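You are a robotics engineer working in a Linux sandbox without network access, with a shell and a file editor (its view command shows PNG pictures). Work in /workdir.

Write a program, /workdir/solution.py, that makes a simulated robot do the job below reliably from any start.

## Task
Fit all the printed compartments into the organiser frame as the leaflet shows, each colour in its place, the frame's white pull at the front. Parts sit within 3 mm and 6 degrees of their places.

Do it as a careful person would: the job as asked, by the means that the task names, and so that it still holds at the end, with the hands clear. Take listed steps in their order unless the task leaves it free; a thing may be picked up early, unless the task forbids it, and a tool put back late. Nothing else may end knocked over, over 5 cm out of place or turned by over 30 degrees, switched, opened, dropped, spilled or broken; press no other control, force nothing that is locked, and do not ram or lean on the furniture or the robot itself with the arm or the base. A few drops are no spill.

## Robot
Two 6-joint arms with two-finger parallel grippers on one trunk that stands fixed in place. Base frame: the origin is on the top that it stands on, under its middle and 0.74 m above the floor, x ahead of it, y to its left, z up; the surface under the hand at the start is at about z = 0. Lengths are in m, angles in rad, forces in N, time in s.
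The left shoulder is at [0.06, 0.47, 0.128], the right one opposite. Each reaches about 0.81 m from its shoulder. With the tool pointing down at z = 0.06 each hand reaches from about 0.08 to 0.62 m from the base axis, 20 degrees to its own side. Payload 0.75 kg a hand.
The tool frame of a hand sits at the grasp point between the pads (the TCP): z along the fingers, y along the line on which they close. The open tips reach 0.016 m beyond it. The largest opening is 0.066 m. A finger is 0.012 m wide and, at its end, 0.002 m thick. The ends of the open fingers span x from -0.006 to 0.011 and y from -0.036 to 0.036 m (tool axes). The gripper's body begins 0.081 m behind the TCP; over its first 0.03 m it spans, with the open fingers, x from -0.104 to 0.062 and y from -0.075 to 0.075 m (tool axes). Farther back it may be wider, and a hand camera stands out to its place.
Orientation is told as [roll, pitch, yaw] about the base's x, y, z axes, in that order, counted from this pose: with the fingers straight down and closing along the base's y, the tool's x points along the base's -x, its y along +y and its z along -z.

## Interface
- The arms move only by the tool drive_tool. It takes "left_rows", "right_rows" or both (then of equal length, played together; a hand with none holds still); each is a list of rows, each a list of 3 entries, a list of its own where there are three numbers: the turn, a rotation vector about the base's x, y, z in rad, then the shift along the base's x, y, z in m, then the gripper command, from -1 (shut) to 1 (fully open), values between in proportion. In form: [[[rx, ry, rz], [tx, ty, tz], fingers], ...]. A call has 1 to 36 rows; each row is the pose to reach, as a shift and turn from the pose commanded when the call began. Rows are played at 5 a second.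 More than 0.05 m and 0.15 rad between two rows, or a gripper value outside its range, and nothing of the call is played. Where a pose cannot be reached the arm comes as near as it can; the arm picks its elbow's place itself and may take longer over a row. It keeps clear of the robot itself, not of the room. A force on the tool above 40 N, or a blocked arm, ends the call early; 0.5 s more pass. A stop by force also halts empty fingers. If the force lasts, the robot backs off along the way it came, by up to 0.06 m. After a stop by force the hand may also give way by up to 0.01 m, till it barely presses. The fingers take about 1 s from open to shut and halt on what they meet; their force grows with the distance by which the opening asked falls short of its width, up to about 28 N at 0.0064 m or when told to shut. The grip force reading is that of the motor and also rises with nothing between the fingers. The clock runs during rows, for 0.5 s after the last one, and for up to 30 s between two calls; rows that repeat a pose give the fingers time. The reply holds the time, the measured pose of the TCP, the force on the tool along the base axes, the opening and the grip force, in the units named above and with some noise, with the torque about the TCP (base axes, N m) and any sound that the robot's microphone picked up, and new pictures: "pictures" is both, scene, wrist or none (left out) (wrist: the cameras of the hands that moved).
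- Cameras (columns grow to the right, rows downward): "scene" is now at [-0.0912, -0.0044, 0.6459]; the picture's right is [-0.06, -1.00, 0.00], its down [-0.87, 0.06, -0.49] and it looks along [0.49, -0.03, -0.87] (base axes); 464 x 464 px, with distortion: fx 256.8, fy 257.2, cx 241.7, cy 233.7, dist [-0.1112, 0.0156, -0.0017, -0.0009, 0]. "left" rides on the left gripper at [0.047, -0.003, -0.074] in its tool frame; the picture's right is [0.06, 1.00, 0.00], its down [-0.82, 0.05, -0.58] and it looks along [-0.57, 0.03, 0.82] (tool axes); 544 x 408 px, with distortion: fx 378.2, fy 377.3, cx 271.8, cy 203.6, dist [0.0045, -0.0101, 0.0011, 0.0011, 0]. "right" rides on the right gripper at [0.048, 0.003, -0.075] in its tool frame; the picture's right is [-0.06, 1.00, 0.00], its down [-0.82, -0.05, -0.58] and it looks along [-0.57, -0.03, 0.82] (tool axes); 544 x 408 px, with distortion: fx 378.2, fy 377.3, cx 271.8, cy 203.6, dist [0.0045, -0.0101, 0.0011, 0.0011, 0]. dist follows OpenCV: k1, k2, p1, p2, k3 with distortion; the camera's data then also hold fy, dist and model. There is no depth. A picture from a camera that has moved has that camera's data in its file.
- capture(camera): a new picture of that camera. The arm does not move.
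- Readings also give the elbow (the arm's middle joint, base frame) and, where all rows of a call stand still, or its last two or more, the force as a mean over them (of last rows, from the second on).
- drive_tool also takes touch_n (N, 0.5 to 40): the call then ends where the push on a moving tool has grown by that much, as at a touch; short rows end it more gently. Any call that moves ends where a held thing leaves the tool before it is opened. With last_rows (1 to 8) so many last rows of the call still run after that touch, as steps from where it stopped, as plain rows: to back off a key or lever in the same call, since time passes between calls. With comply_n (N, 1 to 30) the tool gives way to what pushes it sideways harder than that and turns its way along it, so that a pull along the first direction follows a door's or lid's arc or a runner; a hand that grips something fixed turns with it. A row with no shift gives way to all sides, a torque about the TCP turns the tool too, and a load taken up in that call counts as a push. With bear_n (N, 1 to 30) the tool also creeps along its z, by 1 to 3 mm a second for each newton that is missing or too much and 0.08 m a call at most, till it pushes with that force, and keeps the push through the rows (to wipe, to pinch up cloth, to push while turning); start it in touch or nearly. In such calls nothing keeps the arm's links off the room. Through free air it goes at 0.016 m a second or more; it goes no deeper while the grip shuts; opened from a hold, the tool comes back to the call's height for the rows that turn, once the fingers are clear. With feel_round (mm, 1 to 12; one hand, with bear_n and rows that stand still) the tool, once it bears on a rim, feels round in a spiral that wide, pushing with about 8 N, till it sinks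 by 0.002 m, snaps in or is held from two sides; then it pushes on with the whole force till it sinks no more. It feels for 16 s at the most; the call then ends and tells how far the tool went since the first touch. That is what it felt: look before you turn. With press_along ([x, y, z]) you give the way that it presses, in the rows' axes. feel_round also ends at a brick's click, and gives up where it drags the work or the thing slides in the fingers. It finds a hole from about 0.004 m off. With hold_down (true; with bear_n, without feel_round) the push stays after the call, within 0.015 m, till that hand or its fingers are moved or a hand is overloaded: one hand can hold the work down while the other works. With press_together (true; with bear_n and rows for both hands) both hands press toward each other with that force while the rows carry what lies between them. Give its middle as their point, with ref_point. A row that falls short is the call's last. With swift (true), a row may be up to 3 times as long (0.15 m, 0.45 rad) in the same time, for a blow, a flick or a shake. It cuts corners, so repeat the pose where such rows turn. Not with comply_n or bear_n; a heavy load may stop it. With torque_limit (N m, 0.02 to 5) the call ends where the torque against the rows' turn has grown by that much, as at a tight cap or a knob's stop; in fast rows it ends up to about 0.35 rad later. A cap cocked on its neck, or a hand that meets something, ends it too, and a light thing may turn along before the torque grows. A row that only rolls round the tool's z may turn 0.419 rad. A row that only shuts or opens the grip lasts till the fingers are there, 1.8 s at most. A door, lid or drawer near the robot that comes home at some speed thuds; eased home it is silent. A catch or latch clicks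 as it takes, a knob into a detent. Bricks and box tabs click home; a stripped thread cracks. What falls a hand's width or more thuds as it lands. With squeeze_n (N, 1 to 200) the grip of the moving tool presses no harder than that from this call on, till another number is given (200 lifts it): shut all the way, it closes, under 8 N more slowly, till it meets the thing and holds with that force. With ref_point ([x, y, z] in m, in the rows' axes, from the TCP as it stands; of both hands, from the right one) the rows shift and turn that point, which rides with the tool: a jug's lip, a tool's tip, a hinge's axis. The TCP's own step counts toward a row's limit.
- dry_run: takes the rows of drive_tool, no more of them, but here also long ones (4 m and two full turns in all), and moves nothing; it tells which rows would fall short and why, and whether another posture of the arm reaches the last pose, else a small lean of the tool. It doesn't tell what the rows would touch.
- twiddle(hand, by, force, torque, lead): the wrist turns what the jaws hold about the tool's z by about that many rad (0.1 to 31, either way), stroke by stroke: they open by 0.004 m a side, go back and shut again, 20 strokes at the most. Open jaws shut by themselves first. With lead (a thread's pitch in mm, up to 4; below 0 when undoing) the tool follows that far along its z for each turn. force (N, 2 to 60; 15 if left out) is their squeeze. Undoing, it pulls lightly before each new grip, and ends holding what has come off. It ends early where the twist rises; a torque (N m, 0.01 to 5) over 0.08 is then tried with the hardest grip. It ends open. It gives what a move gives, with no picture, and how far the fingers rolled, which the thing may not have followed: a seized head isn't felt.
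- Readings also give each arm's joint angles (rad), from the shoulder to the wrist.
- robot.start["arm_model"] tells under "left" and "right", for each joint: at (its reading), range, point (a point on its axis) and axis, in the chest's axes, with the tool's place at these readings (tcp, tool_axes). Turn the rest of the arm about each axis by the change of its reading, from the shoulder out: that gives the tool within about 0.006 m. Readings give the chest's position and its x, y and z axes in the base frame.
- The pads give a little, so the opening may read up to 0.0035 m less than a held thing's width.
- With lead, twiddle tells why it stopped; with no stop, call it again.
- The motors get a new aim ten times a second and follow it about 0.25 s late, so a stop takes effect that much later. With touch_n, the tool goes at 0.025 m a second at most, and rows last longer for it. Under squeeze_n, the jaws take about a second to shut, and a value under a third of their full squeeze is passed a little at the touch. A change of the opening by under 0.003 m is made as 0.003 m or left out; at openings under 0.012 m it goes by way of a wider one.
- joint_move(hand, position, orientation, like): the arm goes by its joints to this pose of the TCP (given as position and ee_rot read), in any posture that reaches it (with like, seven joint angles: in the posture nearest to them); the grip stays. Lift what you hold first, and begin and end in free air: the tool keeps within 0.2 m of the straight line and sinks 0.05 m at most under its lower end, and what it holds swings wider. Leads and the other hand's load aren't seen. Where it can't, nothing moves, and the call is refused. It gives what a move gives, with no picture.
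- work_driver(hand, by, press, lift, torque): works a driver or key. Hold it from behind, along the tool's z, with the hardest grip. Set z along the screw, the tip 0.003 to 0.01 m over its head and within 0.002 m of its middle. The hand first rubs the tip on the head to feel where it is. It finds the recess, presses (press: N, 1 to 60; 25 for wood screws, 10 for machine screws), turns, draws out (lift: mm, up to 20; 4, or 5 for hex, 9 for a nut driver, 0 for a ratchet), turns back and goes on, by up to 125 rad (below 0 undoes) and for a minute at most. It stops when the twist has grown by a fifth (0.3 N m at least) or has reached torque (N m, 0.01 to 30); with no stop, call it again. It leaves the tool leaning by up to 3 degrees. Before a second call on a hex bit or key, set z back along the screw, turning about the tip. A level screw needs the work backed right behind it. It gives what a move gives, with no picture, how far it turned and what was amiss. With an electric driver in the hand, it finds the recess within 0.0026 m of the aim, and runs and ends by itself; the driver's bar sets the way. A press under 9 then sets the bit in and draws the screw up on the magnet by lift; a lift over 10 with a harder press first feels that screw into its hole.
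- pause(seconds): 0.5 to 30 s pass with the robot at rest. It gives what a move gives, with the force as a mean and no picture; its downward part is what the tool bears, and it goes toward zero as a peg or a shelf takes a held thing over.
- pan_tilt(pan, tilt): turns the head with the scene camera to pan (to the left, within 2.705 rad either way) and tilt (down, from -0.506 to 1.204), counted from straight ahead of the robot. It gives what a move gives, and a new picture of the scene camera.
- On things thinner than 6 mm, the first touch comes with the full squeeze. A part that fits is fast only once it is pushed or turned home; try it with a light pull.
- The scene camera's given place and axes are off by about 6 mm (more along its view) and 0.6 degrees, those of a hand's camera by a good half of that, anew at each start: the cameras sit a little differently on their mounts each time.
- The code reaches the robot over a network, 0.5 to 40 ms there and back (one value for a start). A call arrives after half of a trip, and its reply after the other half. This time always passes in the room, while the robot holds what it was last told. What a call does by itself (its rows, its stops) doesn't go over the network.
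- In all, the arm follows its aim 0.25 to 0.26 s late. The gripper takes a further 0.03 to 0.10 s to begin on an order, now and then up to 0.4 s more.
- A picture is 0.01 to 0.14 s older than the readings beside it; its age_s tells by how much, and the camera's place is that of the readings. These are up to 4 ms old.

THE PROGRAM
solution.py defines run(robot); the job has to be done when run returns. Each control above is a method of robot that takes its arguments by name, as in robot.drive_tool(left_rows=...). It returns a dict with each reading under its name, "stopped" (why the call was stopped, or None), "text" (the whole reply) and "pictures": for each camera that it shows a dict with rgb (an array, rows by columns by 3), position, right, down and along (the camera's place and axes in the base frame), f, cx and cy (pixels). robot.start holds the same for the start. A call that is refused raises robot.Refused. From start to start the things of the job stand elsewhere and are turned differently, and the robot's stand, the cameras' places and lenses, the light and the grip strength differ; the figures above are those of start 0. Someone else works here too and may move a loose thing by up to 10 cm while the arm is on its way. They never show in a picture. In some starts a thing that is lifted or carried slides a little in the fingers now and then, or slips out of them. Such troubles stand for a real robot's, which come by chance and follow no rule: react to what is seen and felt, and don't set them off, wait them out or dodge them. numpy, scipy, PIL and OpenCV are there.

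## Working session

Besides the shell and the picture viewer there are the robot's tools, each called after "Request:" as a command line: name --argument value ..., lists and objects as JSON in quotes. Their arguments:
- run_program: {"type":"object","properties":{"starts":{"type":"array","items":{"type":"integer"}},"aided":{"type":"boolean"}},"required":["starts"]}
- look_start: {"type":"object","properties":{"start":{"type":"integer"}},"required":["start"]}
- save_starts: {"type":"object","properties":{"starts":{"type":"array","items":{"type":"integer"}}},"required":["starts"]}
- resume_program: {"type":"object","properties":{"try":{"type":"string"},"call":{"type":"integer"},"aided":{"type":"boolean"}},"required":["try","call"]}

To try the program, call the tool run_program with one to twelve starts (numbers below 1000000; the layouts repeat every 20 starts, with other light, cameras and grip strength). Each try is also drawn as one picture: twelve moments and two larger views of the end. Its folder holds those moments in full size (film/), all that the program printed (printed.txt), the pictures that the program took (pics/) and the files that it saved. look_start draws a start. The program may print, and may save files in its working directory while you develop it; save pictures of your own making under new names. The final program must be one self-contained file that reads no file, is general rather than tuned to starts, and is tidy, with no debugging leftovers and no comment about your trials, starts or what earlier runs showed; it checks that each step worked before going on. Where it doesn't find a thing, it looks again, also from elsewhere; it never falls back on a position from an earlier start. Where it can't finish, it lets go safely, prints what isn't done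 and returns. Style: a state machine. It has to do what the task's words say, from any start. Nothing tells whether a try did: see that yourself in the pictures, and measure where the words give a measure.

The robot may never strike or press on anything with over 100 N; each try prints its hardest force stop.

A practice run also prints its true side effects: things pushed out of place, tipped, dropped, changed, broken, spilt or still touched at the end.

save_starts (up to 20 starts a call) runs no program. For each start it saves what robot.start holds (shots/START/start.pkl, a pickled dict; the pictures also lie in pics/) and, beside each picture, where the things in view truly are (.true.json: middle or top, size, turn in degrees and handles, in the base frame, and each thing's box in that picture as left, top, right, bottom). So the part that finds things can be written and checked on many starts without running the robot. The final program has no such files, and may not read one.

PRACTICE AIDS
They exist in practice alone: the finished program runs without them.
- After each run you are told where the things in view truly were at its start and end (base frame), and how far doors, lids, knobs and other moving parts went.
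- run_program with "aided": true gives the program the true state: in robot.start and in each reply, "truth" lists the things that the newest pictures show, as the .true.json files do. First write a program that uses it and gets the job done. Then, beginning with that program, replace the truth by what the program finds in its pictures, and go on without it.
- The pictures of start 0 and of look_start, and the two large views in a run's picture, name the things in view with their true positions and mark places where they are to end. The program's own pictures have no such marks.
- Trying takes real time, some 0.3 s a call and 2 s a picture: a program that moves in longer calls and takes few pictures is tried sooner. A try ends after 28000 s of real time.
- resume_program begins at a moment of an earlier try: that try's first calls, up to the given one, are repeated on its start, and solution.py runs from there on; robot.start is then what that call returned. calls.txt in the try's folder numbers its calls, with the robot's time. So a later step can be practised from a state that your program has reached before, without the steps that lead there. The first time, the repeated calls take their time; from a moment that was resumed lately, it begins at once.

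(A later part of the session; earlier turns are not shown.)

View /workdir/dev/a.png

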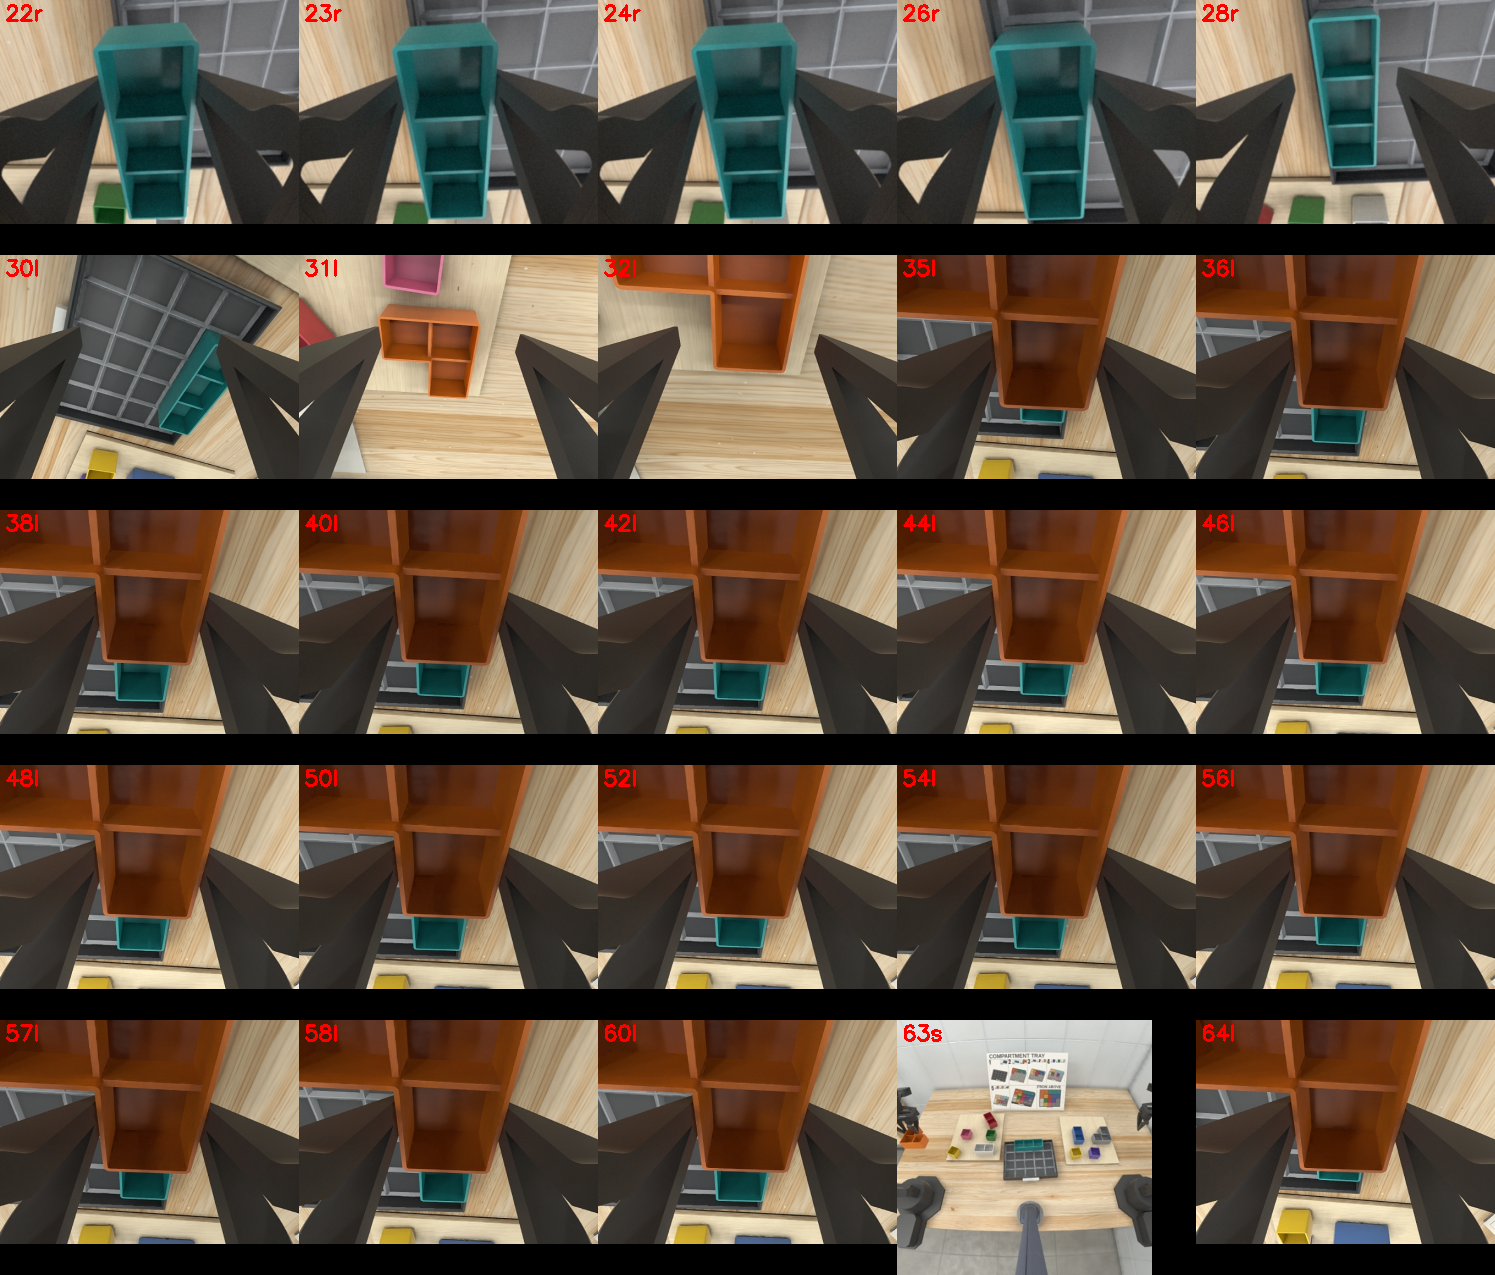

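```bash
cd /workdir && wc -l src/*.py && cat src/a_geometry.py src/b_vision.py
```

```text
  297 src/a_geometry.py
  263 src/b_vision.py
  220 src/c_arm.py
  187 src/d_plan.py
  154 src/e_scene.py
  330 src/f_job.py
 1451 total
"""Fits the printed compartments into the organiser frame, as the leaflet shows.

The head camera finds the things roughly. The hand cameras then fit edge models to them, so every
grip and every insertion is steered by the pose of the thing relative to the fingers.
"""
import cv2
import numpy as np
from scipy.spatial.transform import Rotation

MM = 0.001
DEG = np.pi / 180
inv = np.linalg.inv
norm = np.linalg.norm

# The leaflet's plan from above, the pull at its lower edge, and the order of its steps.
PLAN = ("OOTTT",
        "OYRBB",
        "WGRVA",
        "WZPAA")
STEPS = (("T", "teal"), ("O", "orange"), ("B", "blue"), ("R", "red"), ("Y", "yellow"),
         ("V", "purple"), ("G", "green"), ("W", "white"), ("P", "pink"), ("Z", "yellow"),
         ("A", "grey"))

PITCH = 45 * MM
PART_HALF = 22 * MM
PART_HEIGHT = 38 * MM
FRAME_HALF = np.array([118, 95.5]) * MM
FRAME_FLOOR = 8 * MM
FRAME_HEIGHT = 28 * MM
BOARD_HEIGHT = 9 * MM
LEAFLET_HALF = 210 * MM
LEAFLET_LEAN = 27 * DEG
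POLE_FOOT = 55 * MM
FULL_OPENING = 66 * MM
PAD = np.array([2.4, 0, 16]) * MM  # between the fingertips, in the tool frame
DOWN = np.diag([-1.0, 1, -1, 1])  # the tool pointing straight down


# ---------------------------------------------------------------------------------- geometry

def shift(x=0.0, y=0.0, z=0.0):
    pose = np.eye(4)
    pose[:3, 3] = x, y, z
    return pose


def turn(axis, angle):
    """Rotation about the x, y or z axis (0, 1, 2)."""
    i, j = (axis + 1) % 3, (axis + 2) % 3
    pose = np.eye(4)
    pose[i, i] = pose[j, j] = np.cos(angle)
    pose[j, i], pose[i, j] = np.sin(angle), -np.sin(angle)
    return pose


def planar(x, y, yaw, z=0.0):
    return shift(x, y, z) @ turn(2, yaw)


def flat(pose):
    """The x, y and yaw of a pose."""
    return np.array([pose[0, 3], pose[1, 3], np.arctan2(pose[1, 0], pose[0, 0])])


def from_twist(twist):
    """The pose of a rotation vector and a shift."""
    pose = shift(*twist[3:])
    pose[:3, :3] = Rotation.from_rotvec(twist[:3]).as_matrix()
    return pose


def to_twist(pose):
    return np.r_[Rotation.from_matrix(pose[:3, :3]).as_rotvec(), pose[:3, 3]]


def apply(pose, points):
    return points @ pose[:3, :3].T + pose[:3, 3]


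def wrap(angle):
    return (angle + np.pi) % (2 * np.pi) - np.pi


def tilt(pose):
    return np.arccos(np.clip(pose[2, 2], -1, 1))


def grid(*axes):
    return np.stack(np.meshgrid(*axes, indexing="ij"), -1).reshape(-1, len(axes))


CUBE = grid((-1.0, 1.0), (-1.0, 1.0), (-1.0, 1.0))


class Boxes:
    """A set of boxes, each given by its pose and its half sizes."""

    def __init__(self, items=()):
        self.items = list(items)
        self.inverse = np.array([inv(pose) for pose, _ in self.items]).reshape(-1, 4, 4)
        self.half = np.array([half for _, half in self.items]).reshape(-1, 1, 3)

    def __add__(self, other):
        return Boxes(self.items + other.items)

    def at(self, pose):
        return Boxes((pose @ own, half) for own, half in self.items)

    def corners(self):
        return [apply(pose, CUBE * half) for pose, half in self.items]

    def local(self, points):
        return points @ self.inverse[:, :3, :3].transpose(0, 2, 1) + self.inverse[:, None, :3, 3]

    def distance(self, points):
        """From each point to the nearest box; negative inside of one."""
        out = np.abs(self.local(points)) - self.half
        each = norm(np.maximum(out, 0), axis=2) + np.minimum(out.max(2), 0)
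        return each.min(0, initial=1.0)

    def hide(self, points, eye):
        """Which of the points cannot be seen from the eye."""
        start = self.local(points)
        way = self.local(eye[None]) - start + 1e-12
        half = self.half - 0.15 * MM
        a, b = (-half - start) / way, (half - start) / way
        enter, leave = np.minimum(a, b).max(2), np.maximum(a, b).min(2)
        return (np.maximum(enter, 0) < np.minimum(leave, 1)).any(0)


def box(low, high):
    """A box between two corners, given in millimetres."""
    low, high = np.array(low) * MM, np.array(high) * MM
    return Boxes([(shift(*(low + high) / 2), (high - low) / 2)])


# ------------------------------------------------------------------------------------ models

# Colours as lines in the plane (log red/blue, log green/magenta), counted from neutral.
HUES = {
    "wood": ((0.33, 0.05), (0.75, 0.07)),
    "neutral": ((-0.05, 0.0), (0.06, 0.01)),
    "orange": ((1.2, -0.04), (1.8, 0.08), (2.9, 0.4)),
    "yellow": ((1.0, 0.35), (3.0, 1.15)),
    "red": ((0.9, -0.45), (1.25, -0.78), (1.9, -1.25)),
    "pink": ((0.45, -0.42), (0.85, -0.9)),
    "purple": ((-0.3, -0.35), (-0.8, -0.7)),
    "blue": ((-0.55, -0.06), (-1.1, 0.0), (-1.7, 0.13)),
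    "teal": ((-0.45, 0.3), (-1.9, 1.0)),
    "green": ((0.15, 0.5), (-0.25, 1.2)),
}
HUE = {name: index for index, name in enumerate(HUES)}
ANY_HUE = -1
ANY_VIEW = (-1e3, 1e3)


def edge(start, end, side, hue, step=0, view=ANY_VIEW, spacing=3.0):
    """Samples of a straight edge (mm). Its surface lies towards `side` and has the given hue.

    `step` tells if that surface is brighter (1) or darker (-1) than what lies beyond the edge.
    The edge shows only while the slope of the line of sight towards `side` is within `view`.
    """
    start, end = np.array(start, float), np.array(end, float)
    count = round(norm(end - start) / spacing)
    points = start + (np.arange(count)[:, None] + 0.5) / count * (end - start)
    rest = np.r_[(end - start) / norm(end - start), side, hue, step, view]
    return np.c_[points * MM, np.tile(rest, (count, 1))]


def edges_at(pose, edges):
    rotation = pose[:3, :3].T
    return np.c_[apply(pose, edges[:, :3]), edges[:, 3:6] @ rotation, edges[:, 6:9] @ rotation,
                 edges[:, 9:]]


INWARD, OUTWARD = (-1, 0, 0), (1, 0, 0)


class Part:
    """A compartment. Its frame lies under its middle, with the axes of the organiser frame."""

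    def __init__(self, letter, colour):
        self.colour = colour
        self.hue = HUE.get(colour, HUE["neutral"])
        cells = PITCH * np.array([(column - 2, 1.5 - row) for row, line in enumerate(PLAN)
                                  for column, mark in enumerate(line) if mark == letter])
        self.slot = shift(*cells.mean(0), FRAME_FLOOR)
        self.cells = cells - cells.mean(0)
        self.symmetries = [quarter for quarter in (turn(2, k * np.pi / 2) for k in range(4))
                           if all(self.covers(quarter[:2, :2] @ cell, MM) for cell in self.cells)]
        self.body, self.core, self.walls, edges = Boxes(), Boxes(), Boxes(), []
        for cell in self.cells:
            self.body += box((-22, -22, 0), (22, 22, 38)).at(shift(*cell))
            self.core += box((-21.5, -21.5, 4), (21.5, 21.5, 38)).at(shift(*cell))
            self.walls += box((-21, -21, 4), (21, 21, 6.7)).at(shift(*cell))
            for k in range(4):
                face = planar(*cell, k * np.pi / 2)
                shared = self.covers(cell + PITCH * face[:2, 0])
                wall, lines = self.divider() if shared else self.outer_wall()
                self.walls += wall.at(face)
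                edges += [edges_at(face, line) for line in lines]
        self.edges = np.vstack(edges)
        self.corners = np.vstack(self.body.corners())
        self.pose = None
        self.seated = False
        self.attempts = 0

    def covers(self, point, within=PITCH / 2):
        return np.abs(self.cells - point).max(1).min() <= within + 1e-6

    def outer_wall(self):
        return box((20, -22, 4), (22, 22, 38)), [
            edge((20, -17, 38), (20, 17, 38), OUTWARD, self.hue, 1),
            edge((22, -17, 38), (22, 17, 38), INWARD, self.hue, view=(0.02, 9)),
            edge((22, -17, 4), (22, 17, 4), INWARD, self.hue, view=(-1, -0.1))]

    def divider(self):
        return box((21, -22, 4), (24, 22, 30)), [
            edge((21, -16, 30), (21, 16, 30), OUTWARD, self.hue, 1)]


class Frame:
    """The organiser frame. Its frame lies under the middle of the grid, the pull towards -y."""

    def __init__(self):
        grey, edges = HUE["neutral"], []
        self.body = box((-118, -95.5, 0), (118, 95.5, 27))
        self.pull = box((-35, -107.5, 8), (35, -95.5, 22))
        self.walls = self.pull + box((-118, -95.5, 0), (118, 95.5, 8))
        for k in range(4):
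            side = turn(2, k * np.pi / 2)
            a, b = np.roll(FRAME_HALF, k) / MM
            self.walls += box((a - 5, -b, 0), (a, b, 25.5)).at(side)
            self.walls += box((a - 3, -b, 0), (a - 2, b, 28)).at(side)
            lines = [edge((a - 2.3, 6 - b, 28), (a - 2.3, b - 6, 28), INWARD, grey, -1, (1.2, 9)),
                     edge((a - 4.8, 8 - b, 11.5), (a - 4.8, b - 8, 11.5), INWARD, grey, 1, (0.15, 9))]
            for u, v in ((4 - b, -40), (40, b - 4)) if k == 3 else ((4 - b, b - 4),):
                lines += [edge((a, u, 3), (a, v, 3), INWARD, grey, -1, (-9, -0.1)),
                          edge((a, u, 25.5), (a, v, 25.5), INWARD, grey, -1, (0.05, 0.8))]
            edges += [edges_at(side, line) for line in lines]
            for cell in PITCH * grid(np.arange(5) - 2, np.arange(4) - 1.5):
                edges += [edges_at(shift(*cell) @ side, line) for line in (
                    edge((18.76, -16, 8), (18.76, 16, 8), OUTWARD, grey, 0, (-9, 0.6), 4),
                    edge((21.8, -16, 11.5), (21.8, 16, 11.5), OUTWARD, grey, 1, spacing=4))]
        self.edges = np.vstack(edges)
        self.pose = None


def finger_section(back, opening):
    """The x and y limits (mm) of a finger, so many millimetres behind its tip."""
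    inner = opening / MM / 2
    outer = inner + 1.75 + min(0.444 * back, 14.3 + 0.15 * back)
    return (-2.5 - 0.36 * back, 7.3 + 0.2 * back), (inner + 0.1 * back - 0.1, outer)


def finger_points(opening, backs=(0, 3, 6, 9, 12, 16, 20, 25, 32, 43, 70)):
    """Points on the finger on the tool's +y side."""
    points = []
    for back in backs:
        xs, ys = finger_section(back, opening)
        points.append(grid(np.linspace(*xs, 3), ys, [16 - back]))
    return np.vstack(points) * MM


def finger_edges(opening):
    """The outlines of both fingers, as their own camera sees them."""
    def corner(back, i, j, side):
        xs, ys = finger_section(back, opening)
        return np.array([xs[i], side * ys[j], 16 - back])

    return np.vstack([line for s in (1, -1) for line in (
        edge(corner(4, 1, 1, s), corner(36, 1, 1, s), (-1, -s, 0), ANY_HUE, -1, spacing=1.5),
        edge(corner(6, 0, 0, s), corner(54, 0, 0, s), (1, s, 0), ANY_HUE, -1, spacing=2),
        edge(corner(0, 1, 0, s) - (1, 0, 0), corner(0, 0, 0, s) + (1, 0, 0), (0, s, -1), ANY_HUE,
             -1, spacing=0.6))])


HAND_BODY = MM * np.vstack([
    grid(np.linspace(-104, 62, 8), np.linspace(-75, 75, 7), [-81]),
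    grid((-104, 0, 70), (-75, 0, 75), (-111, -150))])


def hand_points(opening):
    finger = finger_points(opening)
    return np.vstack([finger, finger * (1, -1, 1), HAND_BODY])


def leaflet_boxes(foot):
    """The leaflet, from the pose of the middle of its lower edge."""
    return box((0, -210, 0), (30, 210, 300)).at(foot @ turn(1, LEAFLET_LEAN))


POLE = box((-30, -30, 0), (30, 30, 700))
BOARD = box((-150, -130, 0), (150, 130, 9))
BOARD_EDGES = np.vstack([
    edges_at(turn(2, k * np.pi / 2), edge((a, -b, 9), (a, b, 9), INWARD, HUE["wood"], 1))
    for k, (a, b) in enumerate(2 * [(150, 130), (130, 150)])])


# ------------------------------------------------------------------------------------ vision

CHROMA_LOW, CHROMA_STEP, CHROMA_BINS = -3.5, 0.02, 350


def hue_distances():
    """For each hue, its distance from every bin of the chroma plane."""
    tables = []
    for line in HUES.values():
        image = np.ones((CHROMA_BINS, CHROMA_BINS), np.uint8)
        bins = np.round((np.array(line) - CHROMA_LOW) / CHROMA_STEP).astype(np.int32)
        cv2.polylines(image, [bins], False, 0)
        tables.append(cv2.distanceTransform(image, cv2.DIST_L2, 5) * CHROMA_STEP)
    return np.array(tables)


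HUE_DISTANCE = hue_distances()


class Fit:
    """The outcome of fitting edges: a motion of the model and how well the picture backs it."""

    def __init__(self, motion, support=0.0, count=0, spread=np.full(6, np.inf)):
        self.motion, self.support, self.count, self.spread = motion, support, count, spread

    def good(self, support=0.45):
        return self.support >= support and self.count >= 20

    def complete(self):
        """Whether the picture fixes all six degrees of freedom by itself."""
        return self.good(0.55) and (self.spread < np.repeat((0.3 * DEG, 0.6 * MM), 3)).all()


class Picture:
    """A picture with its camera's pose. `hidden` are convex point sets that block the view."""

    def __init__(self, shot, pose, hidden=(), neutral=None):
        self.shot, self.pose = shot, pose
        rgb = shot["rgb"].astype(np.float32)
        self.tone = cv2.GaussianBlur(np.sqrt(rgb), (0, 0), 0.7)
        self.clear = np.ones(rgb.shape[:2], np.uint8)
        for points in hidden:
            self.mask(points)
        log = np.log(cv2.GaussianBlur(rgb, (0, 0), 0.8) + 6)
        self.chroma = np.dstack([log[..., 0] - log[..., 2],
                                 log[..., 1] - (log[..., 0] + log[..., 2]) / 2])
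        self.light = log.mean(2)
        self.neutral = self.find_neutral() if neutral is None else neutral
        bins = np.round((self.chroma - self.neutral - CHROMA_LOW) / CHROMA_STEP).astype(int)
        self.bins = tuple(np.clip(bins, 0, CHROMA_BINS - 1).transpose(2, 0, 1)[::-1])
        self.hues = HUE_DISTANCE.argmin(0).astype(np.uint8)[self.bins]
        wood = self.light[(self.hues == HUE["wood"]) & (self.clear > 0)]
        self.light -= np.percentile(wood if wood.size > 500 else self.light, 70)

    def project(self, points):
        """The pixels of points; far outside of the picture for those that it cannot show."""
        x, y, z = apply(inv(self.pose), points).T
        x, y = x / np.maximum(z, MM), y / np.maximum(z, MM)
        k1, k2, p1, p2, _ = self.shot["dist"]
        r = np.minimum(x * x + y * y, 2.5)
        gain = 1 + k1 * r + k2 * r * r
        return np.c_[
            self.shot["f"] * (x * gain + 2 * p1 * x * y + p2 * (r + 2 * x * x)) + self.shot["cx"],
            self.shot["fy"] * (y * gain + 2 * p2 * x * y + p1 * (r + 2 * y * y)) + self.shot["cy"]]

    @staticmethod
    def sample(image, pixels, method=cv2.INTER_LINEAR):
        return cv2.remap(image, pixels.astype(np.float32), None, method)

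    def silhouette(self, points, margin=0):
        """The pixels that a convex body covers."""
        image = np.zeros_like(self.clear)
        depth = (points - self.pose[:3, 3]) @ self.pose[:3, 2] - 20 * MM
        ahead, behind = np.flatnonzero(depth > 0), np.flatnonzero(depth <= 0)
        if not len(ahead):
            return image
        a, b = grid(ahead, behind).T
        cuts = points[a] + (points[b] - points[a]) * (depth[a] / (depth[a] - depth[b]))[:, None]
        pixels = self.project(np.vstack([points[ahead], cuts]))
        outline = cv2.convexHull(np.clip(pixels, -3e4, 3e4).round().astype(np.int32))
        return cv2.polylines(cv2.fillConvexPoly(image, outline, 1), [outline], True, 1, 2 * margin + 1)

    def mask(self, points, margin=2):
        self.clear &= 1 - self.silhouette(points, margin)

    def keep(self, points):
        self.clear &= self.silhouette(points)

    def find_neutral(self):
        """The camera's colour cast, from the dark grey frame in the middle of the table."""
        pixels = self.project(grid(np.linspace(0.15, 0.5, 100), np.linspace(-0.2, 0.2, 100), [0]))
        clear, light, chroma = (self.sample(image, pixels[None], cv2.INTER_NEAREST)[0]
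                                for image in (self.clear, self.light, self.chroma))
        pale = (clear > 0) & (np.abs(chroma) < (0.5, 0.2)).all(1)
        dark = pale & (light < np.percentile(self.light, 90) - 0.6)
        return np.median(chroma[dark], 0) if dark.sum() > 50 else np.zeros(2)

    def likeness(self, colour):
        """From -1 to 1 for each pixel: how much it looks like that colour."""
        hue = HUE.get(colour, HUE["neutral"])
        lead = np.delete(HUE_DISTANCE, hue, 0).min(0) - HUE_DISTANCE[hue]
        score = np.clip(lead[self.bins] / 0.15, -1, 1)
        if colour == "white":
            score = np.minimum(score, np.clip((self.light + 0.95) / 0.25, 0, 1))
        elif colour == "grey":
            score = np.minimum(score, np.clip((-0.3 - self.light) / 0.3, 0, 1))
        return score.astype(np.float32)

    def top_view(self, score, middle, radius, step):
        """A square map of the score on the level plane through `middle`, indexed [y, x]."""
        axis = np.arange(-round(radius / step), round(radius / step) + 1) * step
        points = grid(axis, axis, [0])[:, (1, 0, 2)] + middle
        pixels = self.project(points).reshape(len(axis), len(axis), 2)
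        return self.sample(score * self.clear, pixels), axis

    def peaks(self, score, middle, radius, size, count):
        """Where the score is highest over patches of about that size."""
        step = 4 * MM
        view, axis = self.top_view(score, middle, radius, step)
        view = cv2.GaussianBlur(np.maximum(view, 0), (0, 0), size / step / 3)
        found = []
        while len(found) < count and view.max() > 0.12:
            place = cv2.minMaxLoc(view)[3]
            found.append(middle[:2] + axis[list(place)])
            cv2.circle(view, place, round(size / step), 0, -1)
        return found

    def search(self, score, body, guess, reach, sweep):
        """Slides and turns a body's silhouette over the score. Returns its pose and the match.

        The match is 1 where the score is full inside of the silhouette and least around it.
        """
        corners = body.corners()
        size = norm(np.vstack(corners)[:, :2], axis=1).max()
        eye, pose = self.pose[:3, 3], guess
        for step, turn_step in ((size / 16, 8 * DEG), (size / 32, 3 * DEG), (size / 50, DEG)):
            middle = apply(pose, np.vstack(corners)).mean(0)
            ring = max(2, round(6 * MM / step))
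            half = round((size + 40 * MM) / step) + ring
            slide = round(reach / step)
            view, _ = self.top_view(score, middle, (half + slide) * step, step)
            results = []
            for angle in turn_step * np.arange(-(sweep // turn_step), sweep // turn_step + 1):
                turned = shift(*pose[:3, 3]) @ turn(2, angle) @ shift(*-pose[:3, 3]) @ pose
                inside = np.zeros((2 * half + 1,) * 2, np.float32)
                for points in corners:
                    rays = apply(turned, points) - eye
                    cast = eye[:2] + rays[:, :2] * (middle[2] - eye[2]) / rays[:, 2:]
                    pixels = np.round(((cast - middle[:2]) / step + half) * 16).astype(np.int32)
                    cv2.fillConvexPoly(inside, cv2.convexHull(pixels), 1, shift=4)
                around = 0.3 * (cv2.dilate(inside, np.ones((2 * ring + 1,) * 2, np.uint8)) - inside)
                response = cv2.matchTemplate(view, inside - around, cv2.TM_CCORR) - around.sum()
                _, total, _, place = cv2.minMaxLoc(response)
                results.append((total, shift(*(np.array(place) - slide) * step) @ turned,
                                total / max(inside.sum(), 1)))
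            _, pose, match = max(results, key=lambda result: result[0])
            reach, sweep = max(4 * step, reach / 3), 1.6 * turn_step
        return pose, match

    def mean(self, score, points):
        """The mean score at those of the points that are in clear view, and their number."""
        if not len(points):
            return 0.0, 0
        pixels = self.project(points)[None]
        seen = self.sample(self.clear, pixels, cv2.INTER_NEAREST) > 0
        return self.sample(score, pixels)[seen].sum() / max(seen.sum(), 1), seen.sum()

    def visible(self, edges, solids):
        eye = self.pose[:3, 3]
        sight = eye - edges[:, :3]
        slope = (sight * edges[:, 6:9]).sum(1) / np.abs(sight[:, 2])
        pixels = self.project(edges[:, :3])
        keep = ((slope > edges[:, 11]) & (slope < edges[:, 12]) & (pixels > 4).all(1)
                & (pixels < np.array(self.clear.shape[::-1]) - 5).all(1))
        columns, rows = pixels[keep].astype(int).T
        edges = edges[keep][self.clear[rows, columns] > 0]
        return edges[~solids.hide(edges[:, :3], eye)]

    def crossings(self, edges, pixels, normals, width):
        """Along each edge's normal: for every offset, the nearest fitting step and its weight."""
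        offsets = np.arange(-2 * width, 2 * width + 1) / 2
        line = np.arange(-2 * width - 10, 2 * width + 11) / 2
        spots = pixels[:, None] + line[:, None] * normals[:, None]
        along = normals[:, None, ::-1] * (1, -1)
        tone = sum(self.sample(self.tone, spots + k * along, cv2.INTER_CUBIC)
                   for k in (-2, 0, 2)) / 3
        change = tone[:, 12:-8] - tone[:, 8:-12]
        strength = np.where(edges[:, 10:11] == 0, norm(change, axis=2),
                            change.sum(2) * edges[:, 10:11] / np.sqrt(3))
        matches = self.sample(self.hues, spots, cv2.INTER_NEAREST) == edges[:, 9:10]
        hue_fits = (edges[:, 9:10] == ANY_HUE) | np.any(
            [matches[:, 10 + k:10 + k + len(offsets)] for k in (3, 6, 10)], 0)
        before, after = np.roll(strength, 1, 1), np.roll(strength, -1, 1)
        peak = (strength > before) & (strength >= after) & (strength > 0.25) & hue_fits
        peak[:, [0, -1]] = False
        exact = offsets + (after - before) / 4 / np.maximum(2 * strength - before - after, 1e-6)
        index = np.arange(len(offsets))
        left = np.maximum.accumulate(np.where(peak, index, -1000), 1)
        right = np.minimum.accumulate(np.where(peak, index, 1000)[:, ::-1], 1)[:, ::-1]
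        nearest = np.clip(np.where(index - left < right - index, left, right), 0, index[-1])
        weight = peak * np.clip((strength - 0.15) / 0.45, 0, 1)
        return (np.take_along_axis(exact * peak, nearest, 1),
                np.take_along_axis(weight, nearest, 1))

    def fit(self, edges, solids, pivot, sigma, blockers=Boxes()):
        """Moves a model onto the picture's edges, from many starts around where it is expected.

        `sigma` is how far it may turn and shift, in the axes of `pivot`. The model's own `solids`
        move with it, the `blockers` do not.
        """
        random = np.random.default_rng(0)
        sigma = np.maximum(sigma, 1e-6)
        state = np.zeros(6)

        def motion(scaled):
            return pivot @ from_twist(scaled * sigma) @ inv(pivot)

        for starts, scatter, windows in ((400, 1.2, (6, 4, 3, 2, 1.4, 1)), (80, 0.3, (3, 2, 1.4, 1)),
                                         (1, 0.0, (1.4, 1, 0.8, 0.8))):
            moved = motion(state)
            seen = self.visible(edges_at(moved, edges), solids.at(moved) + blockers)
            if len(seen) < 20:
                return Fit(np.eye(4))
            points = seen[:, :3]
            pixels = self.project(points)
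            normals = (self.project(points + 1e-4 * seen[:, 3:6]) - pixels)[:, ::-1] * (1, -1)
            normals /= norm(normals, axis=1)[:, None]
            towards = self.project(points + 1e-4 * seen[:, 6:9]) - pixels
            normals *= np.sign((towards * normals).sum(1))[:, None]
            slopes = np.stack([
                ((self.project(apply(motion(state + nudge) @ inv(moved), points)) - pixels)
                 * normals).sum(1) / 1e-3 for nudge in 1e-3 * np.eye(6)], 1)
            width = int(np.clip(2.5 * scatter * norm(slopes, axis=1).max(), 4, 60))
            nearest, strength = self.crossings(seen, pixels, normals, width)
            squares = (slopes[:, :, None] * slopes[:, None]).reshape(-1, 36)
            steps = random.normal(0, scatter, (starts, 6)) * random.uniform(0.3, 1, (starts, 1))
            steps[0] = 0
            rows = np.arange(len(seen))
            for window in windows:
                offsets = steps @ slopes.T
                columns = np.clip((2 * (offsets + width) + 0.5).astype(int), 0, 4 * width)
                misses = nearest[rows, columns] - offsets
                weights = strength[rows, columns] * np.exp(-0.5 * (misses / window) ** 2)
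                stiffness = (weights @ squares).reshape(-1, 6, 6) / window ** 2
                pull = (weights * misses) @ slopes / window ** 2 - 2 * (state + steps)
                steps = steps + np.linalg.solve(stiffness + 2 * np.eye(6), pull[..., None])[..., 0]
            best = np.argmax(weights.sum(1) - ((state + steps) ** 2).sum(1))
            state = state + steps[best]
        spread = sigma * np.sqrt(np.diag(inv(stiffness[best] + 1e-6 * np.eye(6))))
        return Fit(motion(state), weights[best].mean(), weights[best].sum(), spread)


def sigmas(turns, shifts):
    """Six spreads from degrees and millimetres; single numbers hold for all three axes."""
    return np.r_[np.ones(3) * turns * DEG, np.ones(3) * shifts * MM]


def camera_pose(shot):
    pose = shift(*shot["position"])
    pose[:3, :3] = Rotation.from_matrix(np.c_[shot["right"], shot["down"], shot["along"]]).as_matrix()
    return pose
```

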